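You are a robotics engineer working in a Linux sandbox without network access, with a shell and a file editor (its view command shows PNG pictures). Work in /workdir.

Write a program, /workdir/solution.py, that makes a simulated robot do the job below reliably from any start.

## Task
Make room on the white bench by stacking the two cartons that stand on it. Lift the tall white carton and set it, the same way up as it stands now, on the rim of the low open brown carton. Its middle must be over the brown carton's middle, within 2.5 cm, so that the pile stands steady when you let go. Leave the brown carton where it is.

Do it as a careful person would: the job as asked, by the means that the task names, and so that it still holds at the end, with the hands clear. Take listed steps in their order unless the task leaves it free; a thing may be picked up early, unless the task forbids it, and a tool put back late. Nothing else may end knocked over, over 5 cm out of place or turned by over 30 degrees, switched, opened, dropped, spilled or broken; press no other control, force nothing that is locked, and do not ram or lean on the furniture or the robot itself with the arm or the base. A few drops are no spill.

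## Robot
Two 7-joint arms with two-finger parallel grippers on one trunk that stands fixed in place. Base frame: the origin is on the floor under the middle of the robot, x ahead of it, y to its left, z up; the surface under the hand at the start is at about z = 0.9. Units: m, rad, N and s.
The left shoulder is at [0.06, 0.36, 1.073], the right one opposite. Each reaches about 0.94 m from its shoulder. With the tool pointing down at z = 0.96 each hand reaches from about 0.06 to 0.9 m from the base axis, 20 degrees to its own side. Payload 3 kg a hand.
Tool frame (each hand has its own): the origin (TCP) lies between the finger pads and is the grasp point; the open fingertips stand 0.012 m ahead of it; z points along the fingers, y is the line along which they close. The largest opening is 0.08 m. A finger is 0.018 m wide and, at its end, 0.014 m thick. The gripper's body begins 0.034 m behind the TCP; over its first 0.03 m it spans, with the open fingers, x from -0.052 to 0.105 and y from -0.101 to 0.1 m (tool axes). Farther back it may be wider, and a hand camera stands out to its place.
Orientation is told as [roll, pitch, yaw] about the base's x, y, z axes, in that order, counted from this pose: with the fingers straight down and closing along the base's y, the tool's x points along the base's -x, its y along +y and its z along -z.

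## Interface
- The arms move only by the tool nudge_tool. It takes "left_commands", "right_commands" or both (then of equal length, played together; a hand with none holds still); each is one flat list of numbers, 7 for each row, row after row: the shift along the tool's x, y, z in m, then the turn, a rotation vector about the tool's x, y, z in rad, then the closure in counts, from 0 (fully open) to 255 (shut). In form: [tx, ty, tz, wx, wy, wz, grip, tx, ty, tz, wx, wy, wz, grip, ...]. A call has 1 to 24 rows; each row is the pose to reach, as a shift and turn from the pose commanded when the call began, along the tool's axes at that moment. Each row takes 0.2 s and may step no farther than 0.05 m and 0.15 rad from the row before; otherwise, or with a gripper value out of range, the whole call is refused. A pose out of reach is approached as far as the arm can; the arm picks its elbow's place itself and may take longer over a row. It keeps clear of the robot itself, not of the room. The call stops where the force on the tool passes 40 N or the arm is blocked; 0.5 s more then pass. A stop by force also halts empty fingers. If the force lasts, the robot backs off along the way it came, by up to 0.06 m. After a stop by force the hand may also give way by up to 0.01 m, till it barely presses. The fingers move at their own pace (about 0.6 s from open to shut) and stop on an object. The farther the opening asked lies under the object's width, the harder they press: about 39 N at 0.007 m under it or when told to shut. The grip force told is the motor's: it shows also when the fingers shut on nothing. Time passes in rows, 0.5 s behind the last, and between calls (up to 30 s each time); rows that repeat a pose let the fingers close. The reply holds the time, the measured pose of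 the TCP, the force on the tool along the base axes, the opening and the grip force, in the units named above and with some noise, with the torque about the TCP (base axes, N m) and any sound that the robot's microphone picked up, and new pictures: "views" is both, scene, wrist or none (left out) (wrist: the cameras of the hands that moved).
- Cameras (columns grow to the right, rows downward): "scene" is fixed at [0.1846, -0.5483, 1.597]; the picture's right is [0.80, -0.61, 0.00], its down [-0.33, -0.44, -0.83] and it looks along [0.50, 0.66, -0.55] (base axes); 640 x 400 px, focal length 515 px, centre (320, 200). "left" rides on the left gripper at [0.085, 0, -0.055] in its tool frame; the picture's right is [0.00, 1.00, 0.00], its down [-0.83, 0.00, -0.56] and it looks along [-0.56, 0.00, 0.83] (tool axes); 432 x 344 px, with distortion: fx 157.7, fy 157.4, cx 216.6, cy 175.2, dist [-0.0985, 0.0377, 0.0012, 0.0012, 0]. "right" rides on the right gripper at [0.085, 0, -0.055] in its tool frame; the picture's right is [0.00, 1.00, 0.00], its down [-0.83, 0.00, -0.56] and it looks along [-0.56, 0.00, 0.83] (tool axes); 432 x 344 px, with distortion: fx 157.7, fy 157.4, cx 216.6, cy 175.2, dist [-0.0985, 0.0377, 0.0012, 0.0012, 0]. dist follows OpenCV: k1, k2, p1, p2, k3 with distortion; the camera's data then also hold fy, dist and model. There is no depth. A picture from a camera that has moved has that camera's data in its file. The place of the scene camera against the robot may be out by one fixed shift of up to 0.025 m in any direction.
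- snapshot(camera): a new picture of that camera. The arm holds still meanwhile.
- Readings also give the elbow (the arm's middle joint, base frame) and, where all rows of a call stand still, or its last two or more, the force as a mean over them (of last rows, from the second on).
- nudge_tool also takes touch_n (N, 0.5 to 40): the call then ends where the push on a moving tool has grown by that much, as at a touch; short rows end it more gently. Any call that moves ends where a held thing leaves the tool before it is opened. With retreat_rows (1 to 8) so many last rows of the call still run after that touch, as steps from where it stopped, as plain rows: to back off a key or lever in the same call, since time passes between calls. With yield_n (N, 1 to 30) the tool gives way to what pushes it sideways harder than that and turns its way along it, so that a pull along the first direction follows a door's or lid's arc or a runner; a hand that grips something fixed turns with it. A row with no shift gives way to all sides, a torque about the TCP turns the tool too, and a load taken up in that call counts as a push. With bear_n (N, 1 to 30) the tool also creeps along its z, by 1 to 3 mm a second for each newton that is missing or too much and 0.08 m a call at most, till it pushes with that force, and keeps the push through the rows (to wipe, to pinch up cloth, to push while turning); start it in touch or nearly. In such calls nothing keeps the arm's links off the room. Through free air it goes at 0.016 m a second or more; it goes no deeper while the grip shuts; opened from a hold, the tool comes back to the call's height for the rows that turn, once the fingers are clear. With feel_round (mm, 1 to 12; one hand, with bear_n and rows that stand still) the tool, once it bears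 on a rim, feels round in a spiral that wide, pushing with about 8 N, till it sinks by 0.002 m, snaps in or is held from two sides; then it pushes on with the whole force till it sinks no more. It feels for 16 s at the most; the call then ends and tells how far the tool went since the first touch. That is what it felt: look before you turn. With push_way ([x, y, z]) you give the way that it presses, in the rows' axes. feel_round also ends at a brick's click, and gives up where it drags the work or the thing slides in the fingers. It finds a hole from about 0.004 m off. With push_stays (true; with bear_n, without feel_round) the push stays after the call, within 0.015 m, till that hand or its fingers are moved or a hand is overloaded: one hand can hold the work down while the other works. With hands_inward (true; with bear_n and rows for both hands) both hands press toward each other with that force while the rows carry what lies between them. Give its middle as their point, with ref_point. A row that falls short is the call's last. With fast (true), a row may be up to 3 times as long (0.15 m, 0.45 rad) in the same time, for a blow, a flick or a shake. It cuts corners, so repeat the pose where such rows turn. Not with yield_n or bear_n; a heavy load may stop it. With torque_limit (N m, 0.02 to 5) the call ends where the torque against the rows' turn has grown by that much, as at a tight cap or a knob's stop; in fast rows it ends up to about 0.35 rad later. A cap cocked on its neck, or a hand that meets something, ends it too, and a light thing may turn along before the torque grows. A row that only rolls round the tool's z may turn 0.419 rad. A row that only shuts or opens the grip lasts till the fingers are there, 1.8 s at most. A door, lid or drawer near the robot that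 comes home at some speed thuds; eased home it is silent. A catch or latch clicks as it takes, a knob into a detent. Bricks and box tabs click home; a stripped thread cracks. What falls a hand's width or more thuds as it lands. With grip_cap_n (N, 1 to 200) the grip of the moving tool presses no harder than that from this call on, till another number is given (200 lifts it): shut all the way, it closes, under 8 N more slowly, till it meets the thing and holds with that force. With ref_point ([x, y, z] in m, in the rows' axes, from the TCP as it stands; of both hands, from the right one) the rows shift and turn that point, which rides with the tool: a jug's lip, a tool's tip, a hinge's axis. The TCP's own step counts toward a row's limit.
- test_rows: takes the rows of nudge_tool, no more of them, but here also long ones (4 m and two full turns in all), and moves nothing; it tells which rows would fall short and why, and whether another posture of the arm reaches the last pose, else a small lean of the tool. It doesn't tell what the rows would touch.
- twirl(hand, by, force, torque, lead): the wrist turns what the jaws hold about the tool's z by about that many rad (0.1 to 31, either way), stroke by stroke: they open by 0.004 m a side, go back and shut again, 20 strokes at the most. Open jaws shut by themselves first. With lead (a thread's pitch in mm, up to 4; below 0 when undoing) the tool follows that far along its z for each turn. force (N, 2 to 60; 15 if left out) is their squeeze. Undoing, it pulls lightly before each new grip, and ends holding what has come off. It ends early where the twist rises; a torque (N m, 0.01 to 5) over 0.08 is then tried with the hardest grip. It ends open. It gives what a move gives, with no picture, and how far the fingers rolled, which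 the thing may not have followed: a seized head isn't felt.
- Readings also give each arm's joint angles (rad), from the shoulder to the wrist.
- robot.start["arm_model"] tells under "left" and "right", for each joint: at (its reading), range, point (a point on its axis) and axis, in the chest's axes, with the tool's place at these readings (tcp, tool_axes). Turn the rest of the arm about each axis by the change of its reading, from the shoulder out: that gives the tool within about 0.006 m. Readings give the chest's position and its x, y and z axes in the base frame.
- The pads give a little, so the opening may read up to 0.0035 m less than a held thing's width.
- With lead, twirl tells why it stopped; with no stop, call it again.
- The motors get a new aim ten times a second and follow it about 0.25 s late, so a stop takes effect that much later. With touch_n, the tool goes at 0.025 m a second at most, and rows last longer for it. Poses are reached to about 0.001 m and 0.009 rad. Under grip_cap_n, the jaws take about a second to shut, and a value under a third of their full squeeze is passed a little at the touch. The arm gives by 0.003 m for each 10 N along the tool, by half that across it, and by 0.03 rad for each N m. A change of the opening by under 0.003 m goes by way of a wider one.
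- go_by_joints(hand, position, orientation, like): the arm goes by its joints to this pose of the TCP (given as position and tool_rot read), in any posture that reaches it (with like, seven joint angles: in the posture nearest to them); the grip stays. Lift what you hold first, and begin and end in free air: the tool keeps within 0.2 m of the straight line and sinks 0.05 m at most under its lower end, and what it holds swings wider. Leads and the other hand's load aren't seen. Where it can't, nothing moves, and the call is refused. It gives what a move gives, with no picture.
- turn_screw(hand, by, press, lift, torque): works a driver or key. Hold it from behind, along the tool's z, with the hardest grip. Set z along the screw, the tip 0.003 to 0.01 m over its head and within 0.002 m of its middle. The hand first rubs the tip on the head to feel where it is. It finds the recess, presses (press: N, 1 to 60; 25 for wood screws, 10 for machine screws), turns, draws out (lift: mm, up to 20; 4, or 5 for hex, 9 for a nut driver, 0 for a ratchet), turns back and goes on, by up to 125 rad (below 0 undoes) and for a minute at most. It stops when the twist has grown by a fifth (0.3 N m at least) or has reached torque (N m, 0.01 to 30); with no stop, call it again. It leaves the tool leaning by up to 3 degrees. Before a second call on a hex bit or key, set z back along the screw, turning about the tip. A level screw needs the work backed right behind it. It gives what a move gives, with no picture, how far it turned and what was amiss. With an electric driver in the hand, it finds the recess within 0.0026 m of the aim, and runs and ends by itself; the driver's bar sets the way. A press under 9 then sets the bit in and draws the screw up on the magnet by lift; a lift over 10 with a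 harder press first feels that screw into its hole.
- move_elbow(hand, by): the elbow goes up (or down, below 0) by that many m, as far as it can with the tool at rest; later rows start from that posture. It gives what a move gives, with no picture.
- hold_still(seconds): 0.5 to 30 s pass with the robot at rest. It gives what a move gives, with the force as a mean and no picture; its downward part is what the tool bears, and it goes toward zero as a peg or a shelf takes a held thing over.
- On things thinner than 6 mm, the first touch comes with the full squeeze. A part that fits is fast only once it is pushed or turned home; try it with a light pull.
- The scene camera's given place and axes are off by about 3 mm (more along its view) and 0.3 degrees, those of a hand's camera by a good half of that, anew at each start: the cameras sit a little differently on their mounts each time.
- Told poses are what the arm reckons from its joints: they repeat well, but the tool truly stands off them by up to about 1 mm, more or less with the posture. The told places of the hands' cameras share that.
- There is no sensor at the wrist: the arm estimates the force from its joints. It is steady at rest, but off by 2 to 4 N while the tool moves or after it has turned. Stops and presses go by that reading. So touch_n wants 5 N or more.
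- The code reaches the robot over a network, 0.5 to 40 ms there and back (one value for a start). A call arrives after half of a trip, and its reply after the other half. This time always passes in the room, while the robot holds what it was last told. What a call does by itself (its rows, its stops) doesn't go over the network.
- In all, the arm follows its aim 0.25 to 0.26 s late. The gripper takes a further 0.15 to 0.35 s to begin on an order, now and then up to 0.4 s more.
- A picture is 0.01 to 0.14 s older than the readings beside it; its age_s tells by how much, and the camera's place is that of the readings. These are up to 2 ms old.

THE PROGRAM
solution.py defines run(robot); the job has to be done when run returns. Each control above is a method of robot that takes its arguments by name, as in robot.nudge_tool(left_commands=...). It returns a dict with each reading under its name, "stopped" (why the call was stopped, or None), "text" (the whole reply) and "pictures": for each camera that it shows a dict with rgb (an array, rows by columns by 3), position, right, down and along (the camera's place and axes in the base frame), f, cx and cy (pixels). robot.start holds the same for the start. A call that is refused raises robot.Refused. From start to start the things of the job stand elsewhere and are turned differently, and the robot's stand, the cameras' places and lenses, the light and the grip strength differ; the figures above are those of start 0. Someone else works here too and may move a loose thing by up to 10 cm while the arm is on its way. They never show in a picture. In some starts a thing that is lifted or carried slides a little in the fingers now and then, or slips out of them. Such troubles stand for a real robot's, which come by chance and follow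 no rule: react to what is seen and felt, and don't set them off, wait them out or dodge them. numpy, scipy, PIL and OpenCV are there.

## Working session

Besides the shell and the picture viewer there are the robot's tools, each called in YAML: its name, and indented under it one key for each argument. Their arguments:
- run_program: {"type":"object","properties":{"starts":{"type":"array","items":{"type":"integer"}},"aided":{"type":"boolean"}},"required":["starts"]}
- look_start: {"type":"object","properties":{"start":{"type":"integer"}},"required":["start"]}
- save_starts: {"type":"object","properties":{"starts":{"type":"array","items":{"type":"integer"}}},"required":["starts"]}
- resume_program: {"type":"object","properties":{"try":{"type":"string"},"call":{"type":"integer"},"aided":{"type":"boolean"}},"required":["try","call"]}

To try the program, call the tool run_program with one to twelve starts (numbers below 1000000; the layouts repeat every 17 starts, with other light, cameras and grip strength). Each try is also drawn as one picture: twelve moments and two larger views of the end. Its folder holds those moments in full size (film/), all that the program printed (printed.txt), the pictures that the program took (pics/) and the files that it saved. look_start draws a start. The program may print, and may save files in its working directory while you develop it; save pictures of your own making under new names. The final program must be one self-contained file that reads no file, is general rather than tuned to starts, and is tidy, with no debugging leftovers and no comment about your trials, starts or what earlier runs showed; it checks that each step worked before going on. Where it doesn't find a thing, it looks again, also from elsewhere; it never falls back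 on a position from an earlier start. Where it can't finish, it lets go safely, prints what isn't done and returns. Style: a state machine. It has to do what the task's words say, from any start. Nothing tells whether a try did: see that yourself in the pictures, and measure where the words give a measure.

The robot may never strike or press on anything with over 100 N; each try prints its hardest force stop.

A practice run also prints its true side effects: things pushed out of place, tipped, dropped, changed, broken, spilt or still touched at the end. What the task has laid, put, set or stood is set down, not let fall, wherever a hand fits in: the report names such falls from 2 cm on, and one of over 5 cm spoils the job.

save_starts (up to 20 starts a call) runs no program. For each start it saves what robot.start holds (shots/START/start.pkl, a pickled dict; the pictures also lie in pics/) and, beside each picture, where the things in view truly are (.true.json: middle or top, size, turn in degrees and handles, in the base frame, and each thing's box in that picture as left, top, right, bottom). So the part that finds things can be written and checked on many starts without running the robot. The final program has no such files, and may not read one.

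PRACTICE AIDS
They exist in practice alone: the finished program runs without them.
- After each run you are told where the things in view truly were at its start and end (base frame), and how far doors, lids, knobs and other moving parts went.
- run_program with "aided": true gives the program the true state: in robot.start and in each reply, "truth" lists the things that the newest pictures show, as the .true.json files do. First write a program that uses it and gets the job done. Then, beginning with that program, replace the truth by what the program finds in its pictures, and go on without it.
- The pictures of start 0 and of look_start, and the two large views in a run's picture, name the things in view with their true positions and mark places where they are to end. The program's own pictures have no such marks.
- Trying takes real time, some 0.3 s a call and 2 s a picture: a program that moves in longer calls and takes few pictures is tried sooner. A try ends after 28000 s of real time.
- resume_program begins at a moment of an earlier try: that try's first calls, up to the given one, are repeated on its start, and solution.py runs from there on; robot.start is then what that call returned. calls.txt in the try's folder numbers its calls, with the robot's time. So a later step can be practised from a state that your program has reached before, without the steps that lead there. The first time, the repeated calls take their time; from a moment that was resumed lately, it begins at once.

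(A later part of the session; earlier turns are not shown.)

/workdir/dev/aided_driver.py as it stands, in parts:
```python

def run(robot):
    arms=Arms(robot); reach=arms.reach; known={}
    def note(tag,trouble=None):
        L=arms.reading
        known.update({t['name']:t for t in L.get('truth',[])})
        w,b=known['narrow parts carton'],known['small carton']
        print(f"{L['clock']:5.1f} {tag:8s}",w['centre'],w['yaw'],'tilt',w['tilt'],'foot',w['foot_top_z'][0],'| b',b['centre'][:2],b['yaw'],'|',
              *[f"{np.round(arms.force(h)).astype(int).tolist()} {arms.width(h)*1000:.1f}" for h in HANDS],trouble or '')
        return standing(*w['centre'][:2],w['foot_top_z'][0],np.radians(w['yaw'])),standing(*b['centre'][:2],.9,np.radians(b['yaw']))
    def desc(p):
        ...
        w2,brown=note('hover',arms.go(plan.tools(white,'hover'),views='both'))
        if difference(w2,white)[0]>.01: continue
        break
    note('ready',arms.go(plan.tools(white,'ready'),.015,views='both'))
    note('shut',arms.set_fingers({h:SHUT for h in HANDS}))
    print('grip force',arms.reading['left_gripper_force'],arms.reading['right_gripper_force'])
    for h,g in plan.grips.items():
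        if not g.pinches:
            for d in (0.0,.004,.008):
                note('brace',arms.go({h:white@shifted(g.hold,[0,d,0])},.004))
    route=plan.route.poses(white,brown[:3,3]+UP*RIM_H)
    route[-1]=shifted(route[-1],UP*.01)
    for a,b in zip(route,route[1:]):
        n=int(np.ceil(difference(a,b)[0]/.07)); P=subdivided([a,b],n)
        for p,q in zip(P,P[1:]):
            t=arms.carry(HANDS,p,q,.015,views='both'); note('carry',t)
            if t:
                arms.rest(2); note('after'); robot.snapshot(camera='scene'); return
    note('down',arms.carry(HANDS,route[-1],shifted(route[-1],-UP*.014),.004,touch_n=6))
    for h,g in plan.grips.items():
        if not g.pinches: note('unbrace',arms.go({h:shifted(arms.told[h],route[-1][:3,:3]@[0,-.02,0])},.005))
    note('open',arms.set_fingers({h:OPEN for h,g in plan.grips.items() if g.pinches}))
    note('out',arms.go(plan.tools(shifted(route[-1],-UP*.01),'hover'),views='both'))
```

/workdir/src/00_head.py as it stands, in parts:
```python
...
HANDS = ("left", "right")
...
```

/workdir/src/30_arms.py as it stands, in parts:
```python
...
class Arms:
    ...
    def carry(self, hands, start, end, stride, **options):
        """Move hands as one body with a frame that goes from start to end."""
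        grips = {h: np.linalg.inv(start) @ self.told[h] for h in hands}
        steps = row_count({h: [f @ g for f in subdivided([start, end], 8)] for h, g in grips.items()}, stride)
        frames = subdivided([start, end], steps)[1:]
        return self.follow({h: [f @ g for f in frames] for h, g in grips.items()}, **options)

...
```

run_program:
  starts: [0,2,4,5]
  aided: true

```text
start 0: the program ran to its end; ended at 29 s after 18 calls; force stops 0; side effects: none; picture: runs/007_start0/film.png
truly, at the start (base frame, m): narrow parts carton middle [0.591, -0.078, 1.009], turned 145.0 degrees; small carton middle [0.514, 0.243, 0.94], turned -33.0 degrees; direction switch middle [0.744, 0.432, 1.133], turned to -12.0 degrees (shut -12.0, open 12.0); cordless screwdriver middle [0.767, 0.433, 1.055], turned -90.0 degrees; foam block middle [0.63, -0.021, 1.006], turned 145.0 degrees; test button middle [0.595, 0.545, 0.948], slid to -0.0 (shut 0.0, open 0.003); steel dish middle [0.553, 0.425, 0.91], turned -90.0 degrees
truly, at the end (base frame, m): narrow parts carton middle [0.514, 0.242, 1.089], turned 145.0 degrees; small carton middle [0.514, 0.243, 0.94], turned -33.0 degrees; foam block middle [0.553, 0.299, 1.086], turned 145.0 degrees; tare button middle [0.884, 0.175, 0.936], slid to -0.0 (shut 0.0, open 0.002); spares bin middle [1.028, 0.05, 1.233], turned -90.0 degrees
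truly, parts that move: direction switch turns from -12 (shut) to 12 (open) degrees: -12 at the start, -12 to -12 on the way, -12 at the end; test button slides from 0 (shut) to 3 (open) mm: -0 at the start, -0 to -0 on the way, -0 at the end; spray bottle trigger turns from 0 (shut) to 20 (open) degrees: -0 at the start, -0 to -0 on the way, -0 at the end; conveyor roller turns from 0 (shut) to 360 (open) degrees: 0 at the start, 0 to 0 on the way, 0 at the end; conveyor roller turns from 0 (shut) to 360 (open) degrees: 0 at the start, 0 to 0 on the way, 0 at the end; conveyor roller turns from 0 (shut) to 360 (open) degrees: 0 at the start, 0 to 0 on the way, 0 at the end; conveyor roller turns from 0 (shut) to 360 (open) degrees: 0 at the start, 0 to 0 on the way, 0 at the end; conveyor roller turns from 0 (shut) to 360 (open) degrees: 0 at the start, 0 to 0 on the way, 0 at the end
  0.0 start    [0.591, -0.078, 1.009] 145.0 tilt 0 foot 0.9 | b [0.514, 0.243] -33.0 | [0, 0, 0] 80.0 [0, 0, 0] 80.0 
  2.3 look     [0.591, -0.078, 1.009] 145.0 tilt 0 foot 0.9 | b [0.514, 0.243] -33.0 | [-2, 0, 1] 80.0 [0, -1, 0] 80.0 
way0 L0 R1 turn 0 draw 0.00 :: every row is in reach
  7.6 above    [0.591, -0.078, 1.009] 145.0 tilt 0 foot 0.9 | b [0.514, 0.243] -33.0 | [1, -3, 2] 80.0 [0, -1, -1] 80.0 
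  8.5 hover    [0.591, -0.078, 1.009] 145.0 tilt 0 foot 0.9 | b [0.514, 0.243] -33.0 | [0, -4, 2] 80.0 [-1, 0, 0] 80.0 
 10.2 ready    [0.591, -0.078, 1.009] 145.0 tilt 0 foot 0.9 | b [0.514, 0.243] -33.0 | [1, -4, 0] 80.0 [-1, 0, -2] 80.0 
 11.9 shut     [0.591, -0.078, 1.009] 145.0 tilt 0 foot 0.9 | b [0.514, 0.243] -33.0 | [2, -3, 1] 2.9 [-1, 0, -1] 2.9 
grip force 39.0 39.5
 12.8 carry    [0.591, -0.078, 1.028] 145.0 tilt 0 foot 0.919 | b [0.514, 0.243] -33.0 | [0, -2, -3] 2.9 [0, 1, -6] 2.9 
 14.3 carry    [0.591, -0.078, 1.081] 145.0 tilt 0 foot 0.972 | b [0.514, 0.243] -33.0 | [3, -3, -3] 2.9 [-2, 1, -5] 2.9 
 15.7 carry    [0.591, -0.078, 1.133] 145.0 tilt 0 foot 1.024 | b [0.514, 0.243] -33.0 | [0, -3, -3] 2.9 [-1, 0, -5] 2.9 
 17.2 carry    [0.576, -0.014, 1.134] 145.0 tilt 0 foot 1.025 | b [0.514, 0.243] -33.0 | [3, -4, -1] 2.9 [-2, 0, -4] 2.9 
 18.8 carry    [0.56, 0.05, 1.134] 145.0 tilt 0 foot 1.025 | b [0.514, 0.243] -33.0 | [2, -3, -4] 2.9 [1, -1, -5] 2.9 
 20.3 carry    [0.545, 0.114, 1.134] 145.0 tilt 0 foot 1.024 | b [0.514, 0.243] -33.0 | [1, -5, -3] 2.9 [-2, 0, -4] 2.9 
 21.9 carry    [0.53, 0.178, 1.134] 145.0 tilt 0 foot 1.025 | b [0.514, 0.243] -33.0 | [-1, -3, -4] 2.9 [0, 0, -5] 2.9 
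 23.4 carry    [0.514, 0.243, 1.134] 145.0 tilt 0 foot 1.024 | b [0.514, 0.243] -33.0 | [2, -4, -3] 2.9 [-1, 0, -5] 2.9 
 24.5 carry    [0.514, 0.243, 1.099] 145.0 tilt 0 foot 0.99 | b [0.514, 0.243] -33.0 | [2, -2, -2] 2.9 [-2, 1, -4] 2.9 
 26.1 down     [0.514, 0.242, 1.089] 145.0 tilt 0 foot 0.98 | b [0.514, 0.243] -33.0 | [0, 0, -2] 2.9 [1, -1, -2] 2.9 stopped in row 4 (left hand): the force on the tool changed by as much as was asked; the commanded pose now lies on the row's line, as far along as the tool got
 28.2 open     [0.514, 0.242, 1.089] 145.0 tilt 0 foot 0.98 | b [0.514, 0.243] -33.0 | [0, -1, -2] 79.6 [0, 0, -1] 79.8 
 29.1 out      [0.514, 0.242, 1.089] 145.0 tilt 0 foot 0.98 | b [0.514, 0.243] -33.0 | [0, 0, 0] 79.6 [1, 0, -1] 79.8

start 2: the program ran to its end; ended at 32 s after 22 calls; force stops 0; side effects: none; picture: runs/007_start2/film.png
truly, at the start (base frame, m): narrow parts carton middle [0.643, -0.133, 1.009], turned -3.0 degrees; small carton middle [0.564, 0.176, 0.94], turned -122.0 degrees; direction switch middle [0.744, 0.382, 1.133], turned to -12.0 degrees (shut -12.0, open 12.0); cordless screwdriver middle [0.767, 0.383, 1.055], turned -90.0 degrees; foam block middle [0.639, -0.202, 1.006], turned -3.0 degrees; steel dish middle [0.66, 0.375, 0.91], turned -90.0 degrees; test button middle [0.595, 0.495, 0.948], slid to -0.0 (shut 0.0, open 0.003)
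truly, at the end (base frame, m): narrow parts carton middle [0.565, 0.181, 1.089], turned -3.0 degrees; small carton middle [0.564, 0.175, 0.94], turned -122.0 degrees; foam block middle [0.561, 0.112, 1.086], turned -3.0 degrees; direction switch middle [0.744, 0.382, 1.133], turned to -12.0 degrees (shut -12.0, open 12.0); cordless screwdriver middle [0.767, 0.383, 1.055], turned -90.0 degrees; black screw middle [0.655, 0.362, 0.907], turned 8.0 degrees; black screw middle [0.645, 0.383, 0.907], turned 165.0 degrees; black screw middle [0.669, 0.365, 0.907], turned 175.0 degrees; steel dish middle [0.66, 0.375, 0.91], turned -90.0 degrees; black screw middle [0.664, 0.39, 0.907], turned 177.0 degrees; test button middle [0.595, 0.495, 0.948], slid to -0.0 (shut 0.0, open 0.003); print button middle [0.903, 0.362, 0.927], slid to -0.0 (shut 0.0, open 0.003); tare button middle [0.884, 0.125, 0.936], slid to -0.0 (shut 0.0, open 0.002); printer lid middle [0.978, 0.4, 0.994], turned to -0.0 degrees (shut 0.0, open 92.0)
truly, parts that move: direction switch turns from -12 (shut) to 12 (open) degrees: -12 at the start, -12 to -12 on the way, -12 at the end; test button slides from 0 (shut) to 3 (open) mm: -0 at the start, -0 to -0 on the way, -0 at the end; spray bottle trigger turns from 0 (shut) to 20 (open) degrees: -0 at the start, -0 to -0 on the way, -0 at the end; tare button slides from 0 (shut) to 2 (open) mm: -0 at the start, -0 to -0 on the way, -0 at the end; conveyor roller turns from 0 (shut) to 360 (open) degrees: 0 at the start, 0 to 0 on the way, 0 at the end; conveyor roller turns from 0 (shut) to 360 (open) degrees: 0 at the start, 0 to 0 on the way, 0 at the end; conveyor roller turns from 0 (shut) to 360 (open) degrees: 0 at the start, 0 to 0 on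 the way, 0 at the end; conveyor roller turns from 0 (shut) to 360 (open) degrees: 0 at the start, 0 to 0 on the way, 0 at the end
564, 0.176] -122.0 | [0, 0, 1] 80.0 [0, 1, 1] 80.0 
  7.7 hover    [0.643, -0.133, 1.009] -3.0 tilt 0 foot 0.9 | b [0.564, 0.176] -122.0 | [0, 0, 1] 80.0 [0, 1, 0] 80.0 
  9.3 ready    [0.643, -0.133, 1.009] -3.0 tilt 0 foot 0.9 | b [0.564, 0.176] -122.0 | [1, -1, 1] 80.0 [1, 0, 1] 80.0 
 10.9 shut     [0.643, -0.133, 1.009] -3.0 tilt 0 foot 0.9 | b [0.564, 0.176] -122.0 | [1, 0, 0] 3.0 [0, 0, 1] 0.0 
grip force 23.7 19.0
 12.2 brace    [0.643, -0.133, 1.009] -3.0 tilt 0 foot 0.9 | b [0.564, 0.176] -122.0 | [-1, 1, 1] 3.0 [1, -3, 0] 0.0 
 13.1 brace    [0.644, -0.131, 1.009] -3.0 tilt 0 foot 0.9 | b [0.564, 0.176] -122.0 | [-1, 4, 2] 3.0 [0, -6, 0] 0.0 
 14.1 brace    [0.644, -0.13, 1.009] -3.0 tilt 0 foot 0.9 | b [0.564, 0.176] -122.0 | [0, 7, 1] 2.9 [-2, -8, 2] 0.0 
 15.0 carry    [0.645, -0.129, 1.025] -3.0 tilt 1 foot 0.914 | b [0.564, 0.176] -122.0 | [1, 8, -6] 3.0 [0, -8, -2] 0.0 
 16.3 carry    [0.645, -0.129, 1.075] -3.0 tilt 1 foot 0.963 | b [0.564, 0.176] -122.0 | [0, 8, -6] 3.0 [-1, -8, 0] 0.0 
 17.7 carry    [0.645, -0.129, 1.126] -3.0 tilt 2 foot 1.013 | b [0.564, 0.176] -122.0 | [0, 9, -8] 3.0 [0, -8, 0] 0.0 
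 19.2 carry    [0.629, -0.067, 1.127] -3.0 tilt 2 foot 1.014 | b [0.564, 0.176] -122.0 | [0, 9, -7] 3.0 [-1, -9, 2] 0.0 
 20.8 carry    [0.613, -0.005, 1.127] -3.0 tilt 1 foot 1.015 | b [0.564, 0.176] -122.0 | [1, 7, -6] 3.0 [0, -8, 1] 0.0 
 22.4 carry    [0.597, 0.057, 1.127] -3.0 tilt 1 foot 1.015 | b [0.564, 0.176] -122.0 | [0, 9, -5] 2.9 [0, -10, 0] 0.0 
 23.9 carry    [0.581, 0.119, 1.128] -3.0 tilt 1 foot 1.016 | b [0.564, 0.176] -122.0 | [0, 9, -8] 3.0 [0, -9, 1] 0.0 
 25.5 carry    [0.565, 0.18, 1.128] -3.0 tilt 1 foot 1.017 | b [0.564, 0.176] -122.0 | [1, 7, -7] 3.0 [0, -10, 1] 0.0 
 26.6 carry    [0.565, 0.18, 1.094] -3.0 tilt 1 foot 0.982 | b [0.564, 0.176] -122.0 | [-1, 8, -6] 3.0 [0, -8, 1] 0.0 
 28.1 down     [0.565, 0.181, 1.089] -3.0 tilt 0 foot 0.98 | b [0.564, 0.175] -122.0 | [1, 3, -2] 2.9 [-1, -7, -1] 0.0 stopped in row 4 (right hand): the force on the tool changed by as much as was asked; the commanded pose now lies on the row's line, as far along as the tool got
 29.7 unbrace  [0.565, 0.181, 1.089] -3.0 tilt 0 foot 0.98 | b [0.564, 0.175] -122.0 | [1, 2, -1] 3.0 [-2, 0, 0] 0.0 
 31.4 open     [0.565, 0.181, 1.089] -3.0 tilt 0 foot 0.98 | b [0.564, 0.175] -122.0 | [1, 0, -1] 80.0 [-1, -1, 0] 0.0 
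 32.3 out      [0.565, 0.181, 1.089] -3.0 tilt 0 foot 0.98 | b [0.564, 0.175] -122.0 | [1, -1, -2] 80.0 [-1, -1, -1] 0.0

start 4: the program ran to its end; ended at 30 s after 21 calls; force stops 0; side effects: none; picture: runs/007_start4/film.png
truly, at the start (base frame, m): narrow parts carton middle [0.575, -0.144, 1.009], turned -3.0 degrees; small carton middle [0.528, 0.111, 0.94], turned -4.0 degrees; foam block middle [0.571, -0.213, 1.006], turned -3.0 degrees; direction switch middle [0.794, 0.332, 1.133], turned to -12.0 degrees (shut -12.0, open 12.0); conveyor roller middle [0.441, -0.41, 0.881], turned to 0.0 degrees (shut 0.0, open 360.0); conveyor roller middle [0.441, -0.461, 0.881], turned to 0.0 degrees (shut 0.0, open 360.0); cordless screwdriver middle [0.817, 0.333, 1.055], turned -90.0 degrees; test button middle [0.645, 0.445, 0.948], slid to -0.0 (shut 0.0, open 0.003)
truly, at the end (base frame, m): narrow parts carton middle [0.529, 0.117, 1.089], turned -3.0 degrees; small carton middle [0.529, 0.11, 0.94], turned -4.0 degrees; foam block middle [0.525, 0.048, 1.086], turned -3.0 degrees; test button middle [0.645, 0.445, 0.948], slid to -0.0 (shut 0.0, open 0.003); cordless screwdriver middle [0.817, 0.333, 1.055], turned -90.0 degrees; steel dish middle [0.717, 0.325, 0.91], turned -90.0 degrees
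truly, parts that move: direction switch turns from -12 (shut) to 12 (open) degrees: -12 at the start, -12 to -12 on the way, -12 at the end; conveyor roller turns from 0 (shut) to 360 (open) degrees: 0 at the start, 0 to 0 on the way, 0 at the end; conveyor roller turns from 0 (shut) to 360 (open) degrees: 0 at the start, 0 to 0 on the way, 0 at the end; test button slides from 0 (shut) to 3 (open) mm: -0 at the start, -0 to -0 on the way, -0 at the end; conveyor roller turns from 0 (shut) to 360 (open) degrees: 0 at the start, 0 to 0 on the way, 0 at the end; conveyor roller turns from 0 (shut) to 360 (open) degrees: 0 at the start, 0 to 0 on the way, 0 at the end; conveyor roller turns from 0 (shut) to 360 (open) degrees: 0 at the start, 0 to 0 on the way, 0 at the end; red earthing clip turns from 0 (shut) to 75 (open) degrees: 0 at the start, 0 to 0 on the way, 0 at the end
 [-1, -1, 2] 79.9 [0, 0, 1] 79.9 
way2 L0 R0 turn 0 draw 0.00 :: every row is in reach
  4.8 above    [0.575, -0.144, 1.009] -3.0 tilt 0 foot 0.9 | b [0.528, 0.111] -4.0 | [-1, -1, 1] 79.9 [0, 4, 2] 79.9 
  6.1 hover    [0.575, -0.144, 1.009] -3.0 tilt 0 foot 0.9 | b [0.528, 0.111] -4.0 | [-2, -1, 1] 79.9 [1, 3, 1] 79.9 
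  7.9 ready    [0.575, -0.144, 1.009] -3.0 tilt 0 foot 0.9 | b [0.528, 0.111] -4.0 | [0, 0, 1] 79.9 [1, 3, 0] 79.9 
  9.8 shut     [0.575, -0.144, 1.009] -3.0 tilt 0 foot 0.9 | b [0.528, 0.111] -4.0 | [0, -1, 1] 3.0 [1, 4, 1] 0.0 
grip force 33.2 25.7
 11.2 brace    [0.575, -0.144, 1.009] -3.0 tilt 0 foot 0.9 | b [0.528, 0.111] -4.0 | [-1, 2, 3] 3.0 [2, 1, 2] 0.0 
 12.2 brace    [0.575, -0.143, 1.009] -3.0 tilt 0 foot 0.9 | b [0.528, 0.111] -4.0 | [-2, 5, 2] 3.0 [1, -4, 2] 0.0 
 13.1 brace    [0.576, -0.141, 1.009] -3.0 tilt 0 foot 0.9 | b [0.528, 0.111] -4.0 | [-1, 9, 6] 3.0 [1, -7, 3] 0.0 
 14.1 carry    [0.576, -0.14, 1.023] -3.0 tilt 1 foot 0.912 | b [0.528, 0.111] -4.0 | [0, 9, -5] 3.0 [1, -7, -1] 0.0 
 15.4 carry    [0.576, -0.14, 1.073] -3.0 tilt 1 foot 0.961 | b [0.528, 0.111] -4.0 | [-1, 9, -6] 3.0 [1, -6, 1] 0.0 
 16.8 carry    [0.577, -0.14, 1.125] -3.0 tilt 2 foot 1.012 | b [0.528, 0.111] -4.0 | [-1, 9, -6] 3.0 [1, -6, 1] 0.0 
 18.4 carry    [0.565, -0.077, 1.125] -3.0 tilt 2 foot 1.011 | b [0.528, 0.111] -4.0 | [1, 9, -6] 3.0 [2, -8, 2] 0.0 
 20.0 carry    [0.553, -0.012, 1.125] -3.0 tilt 2 foot 1.011 | b [0.528, 0.111] -4.0 | [-1, 10, -7] 3.0 [1, -9, 3] 0.0 
 21.6 carry    [0.541, 0.051, 1.124] -3.0 tilt 2 foot 1.011 | b [0.528, 0.111] -4.0 | [1, 10, -6] 3.0 [1, -6, 3] 0.0 
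 23.1 carry    [0.529, 0.115, 1.125] -3.0 tilt 2 foot 1.011 | b [0.528, 0.111] -4.0 | [1, 11, -6] 3.0 [0, -10, 2] 0.0 
 24.3 carry    [0.529, 0.115, 1.091] -3.0 tilt 1 foot 0.979 | b [0.529, 0.111] -4.0 | [1, 9, -5] 3.0 [1, -7, 4] 0.0 
 25.2 down     [0.529, 0.115, 1.091] -3.0 tilt 1 foot 0.979 | b [0.529, 0.111] -4.0 | [-1, 2, -5] 3.0 [-1, -4, 0] 0.0 stopped in row 2 (left hand): the force on the tool changed by as much as was asked; the commanded pose now lies on the row's line, as far along as the tool got
 26.8 unbrace  [0.529, 0.115, 1.091] -3.0 tilt 1 foot 0.979 | b [0.529, 0.111] -4.0 | [-2, 2, -2] 3.0 [1, -1, 0] 0.0 
 28.5 open     [0.529, 0.117, 1.089] -3.0 tilt 0 foot 0.98 | b [0.529, 0.11] -4.0 | [-2, 1, -2] 79.9 [1, -1, -1] 0.0 
 29.5 out      [0.529, 0.117, 1.089] -3.0 tilt 0 foot 0.98 | b [0.529, 0.11] -4.0 | [-1, 2, -4] 79.9 [0, 0, -2] 0.0

start 5: the program ran to its end; ended at 27 s after 18 calls; force stops 0; side effects: none; picture: runs/007_start5/film.png
truly, at the start (base frame, m): narrow parts carton middle [0.566, -0.144, 1.009], turned 132.0 degrees; small carton middle [0.579, 0.181, 0.94], turned 177.0 degrees; direction switch middle [0.744, 0.382, 1.133], turned to -12.0 degrees (shut -12.0, open 12.0); foam block middle [0.617, -0.098, 1.006], turned 132.0 degrees; cordless screwdriver middle [0.767, 0.383, 1.055], turned -90.0 degrees; steel dish middle [0.521, 0.375, 0.91], turned -90.0 degrees; test button middle [0.595, 0.495, 0.948], slid to -0.0 (shut 0.0, open 0.003); conveyor roller middle [0.633, -0.36, 0.881], turned to 0.0 degrees (shut 0.0, open 360.0); red earthing clip middle [0.771, -0.619, 1.222], turned to 0.0 degrees (shut 0.0, open 75.0); conveyor roller middle [0.633, -0.411, 0.881], turned to 0.0 degrees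 (shut 0.0, open 360.0); spray bottle trigger middle [0.973, -0.24, 1.125], turned to -0.0 degrees (shut 0.0, open 20.0); conveyor roller middle [0.391, -0.36, 0.881], turned to 0.0 degrees (shut 0.0, open 360.0); conveyor roller middle [0.633, -0.462, 0.881], turned to 0.0 degrees (shut 0.0, open 360.0); green earthing clip middle [0.791, -0.638, 1.22], turned to 0.0 degrees (shut 0.0, open 75.0); conveyor roller middle [0.391, -0.411, 0.881], turned to 0.0 degrees (shut 0.0, open 360.0)
truly, at the end (base frame, m): narrow parts carton middle [0.583, 0.178, 1.089], turned 131.0 degrees; small carton middle [0.576, 0.186, 0.94], turned 177.0 degrees; foam block middle [0.635, 0.224, 1.086], turned 131.0 degrees; direction switch middle [0.744, 0.382, 1.133], turned to -12.0 degrees (shut -12.0, open 12.0); black screw middle [0.516, 0.362, 0.907], turned 8.0 degrees; black screw middle [0.53, 0.365, 0.907], turned 175.0 degrees; steel dish middle [0.521, 0.375, 0.91], turned -90.0 degrees; black screw middle [0.506, 0.383, 0.907], turned 165.0 degrees; black screw middle [0.525, 0.39, 0.907], turned 177.0 degrees; cordless screwdriver middle [0.767, 0.383, 1.055], turned -90.0 degrees; tare button middle [0.884, 0.125, 0.936], slid to -0.0 (shut 0.0, open 0.002); test button middle [0.595, 0.495, 0.948], slid to -0.0 (shut 0.0, open 0.003); spares bin middle [1.028, 0.0, 1.233], turned -90.0 degrees
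truly, parts that move: direction switch turns from -12 (shut) to 12 (open) degrees: -12 at the start, -12 to -12 on the way, -12 at the end; test button slides from 0 (shut) to 3 (open) mm: -0 at the start, -0 to -0 on the way, -0 at the end; conveyor roller turns from 0 (shut) to 360 (open) degrees: 0 at the start, 0 to 0 on the way, 0 at the end; red earthing clip turns from 0 (shut) to 75 (open) degrees: 0 at the start, 0 to 0 on the way, 0 at the end; conveyor roller turns from 0 (shut) to 360 (open) degrees: 0 at the start, 0 to 0 on the way, 0 at the end; spray bottle trigger turns from 0 (shut) to 20 (open) degrees: -0 at the start, -0 to -0 on the way, -0 at the end; conveyor roller turns from 0 (shut) to 360 (open) degrees: 0 at the start, 0 to 0 on the way, 0 at the end; conveyor roller turns from 0 (shut) to 360 (open) degrees: 0 at the start, 0 to 0 on the way, 0 at the end
  0.0 start    [0.566, -0.144, 1.009] 132.0 tilt 0 foot 0.9 | b [0.579, 0.181] 177.0 | [0, 0, 0] 80.0 [0, 0, 0] 80.0 
  1.6 look     [0.566, -0.144, 1.009] 132.0 tilt 0 foot 0.9 | b [0.579, 0.181] 177.0 | [2, -1, -2] 80.0 [1, -1, 2] 80.0 
way0 L1 R1 turn 0 draw 0.00 :: every row is in reach
  4.7 above    [0.566, -0.144, 1.009] 132.0 tilt 0 foot 0.9 | b [0.579, 0.181] 177.0 | [1, 1, -2] 80.0 [-3, -2, -1] 80.0 
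  5.7 hover    [0.566, -0.144, 1.009] 132.0 tilt 0 foot 0.9 | b [0.579, 0.181] 177.0 | [2, 0, 0] 80.0 [0, -4, 2] 80.0 
  7.3 ready    [0.566, -0.144, 1.009] 132.0 tilt 0 foot 0.9 | b [0.579, 0.181] 177.0 | [0, -1, -1] 80.0 [-2, -2, 3] 80.0 
  9.2 shut     [0.566, -0.144, 1.009] 132.0 tilt 0 foot 0.9 | b [0.579, 0.181] 177.0 | [-1, 0, -1] 3.0 [-2, -3, 2] 3.0 
grip force 23.2 22.6
 10.2 carry    [0.566, -0.144, 1.029] 132.0 tilt 0 foot 0.919 | b [0.579, 0.181] 177.0 | [1, -2, -5] 3.0 [-2, -4, -4] 3.0 
 11.6 carry    [0.566, -0.144, 1.081] 132.0 tilt 0 foot 0.971 | b [0.579, 0.181] 177.0 | [3, 0, -6] 3.0 [-2, -2, -3] 3.0 
 12.9 carry    [0.573, -0.148, 1.122] 131.0 tilt 5 foot 1.0 | b [0.579, 0.181] 177.0 | [3, 2, -1] 3.8 [0, -4, -5] 4.2 
 14.5 carry    [0.575, -0.083, 1.121] 131.0 tilt 5 foot 0.999 | b [0.579, 0.181] 177.0 | [0, 2, -1] 3.8 [1, -4, -6] 4.2 
 16.0 carry    [0.577, -0.019, 1.121] 131.0 tilt 5 foot 0.999 | b [0.579, 0.181] 177.0 | [-1, 2, -1] 4.0 [0, -7, -6] 4.2 
 17.6 carry    [0.58, 0.047, 1.122] 131.0 tilt 5 foot 0.999 | b [0.579, 0.181] 177.0 | [1, 3, -1] 3.8 [0, -6, -6] 4.2 
 19.2 carry    [0.582, 0.112, 1.121] 131.0 tilt 5 foot 1.0 | b [0.579, 0.181] 177.0 | [1, 1, 0] 3.8 [0, -4, -6] 4.2 
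 20.7 carry    [0.585, 0.178, 1.122] 131.0 tilt 5 foot 1.001 | b [0.579, 0.181] 177.0 | [1, 2, -1] 3.8 [0, -5, -6] 4.0 
 21.9 carry    [0.585, 0.178, 1.094] 131.0 tilt 3 foot 0.977 | b [0.578, 0.183] 177.0 | [3, 2, 20] 3.2 [2, -5, 0] 3.4 
 23.0 down     [0.583, 0.179, 1.093] 131.0 tilt 2 foot 0.977 | b [0.578, 0.183] 177.0 | [-4, 1, 3] 3.0 [3, -2, -7] 3.2 stopped in row 3 (left hand): the force on the tool changed by as much as was asked; the commanded pose now lies on the row's line, as far along as the tool got
 25.5 open     [0.583, 0.178, 1.089] 131.0 tilt 0 foot 0.98 | b [0.576, 0.186] 177.0 | [0, 0, 0] 80.0 [2, 0, -2] 80.0 
 27.2 out      [0.583, 0.178, 1.089] 131.0 tilt 0 foot 0.98 | b [0.576, 0.186] 177.0 | [-1, 0, 0] 80.0 [1, -1, 0] 80.0
```

```bash
cd /workdir; python3 - <<'EOF'
s=open('dev/aided_driver.py').read()
s=s.replace("\ndef run(robot):","""
_print=print
def print(*a):
    with open('log.txt','a') as f: _print(*a,file=f)
def run(robot):""")
s=s.replace("for d in (0.0,.004,.008):","for d in (0.004,.012):").replace("arms.carry(HANDS,p,q,.015,views='both')","arms.carry(HANDS,p,q,.015,views='both')")
s=s.replace("trouble or '')","(trouble or '')[:70])")
open('dev/aided_driver.py','w').write(s)
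EOF
cat src/00_head.py src/20_plan.py src/30_arms.py dev/aided_driver.py > solution.py
```

```text
(no output)
```

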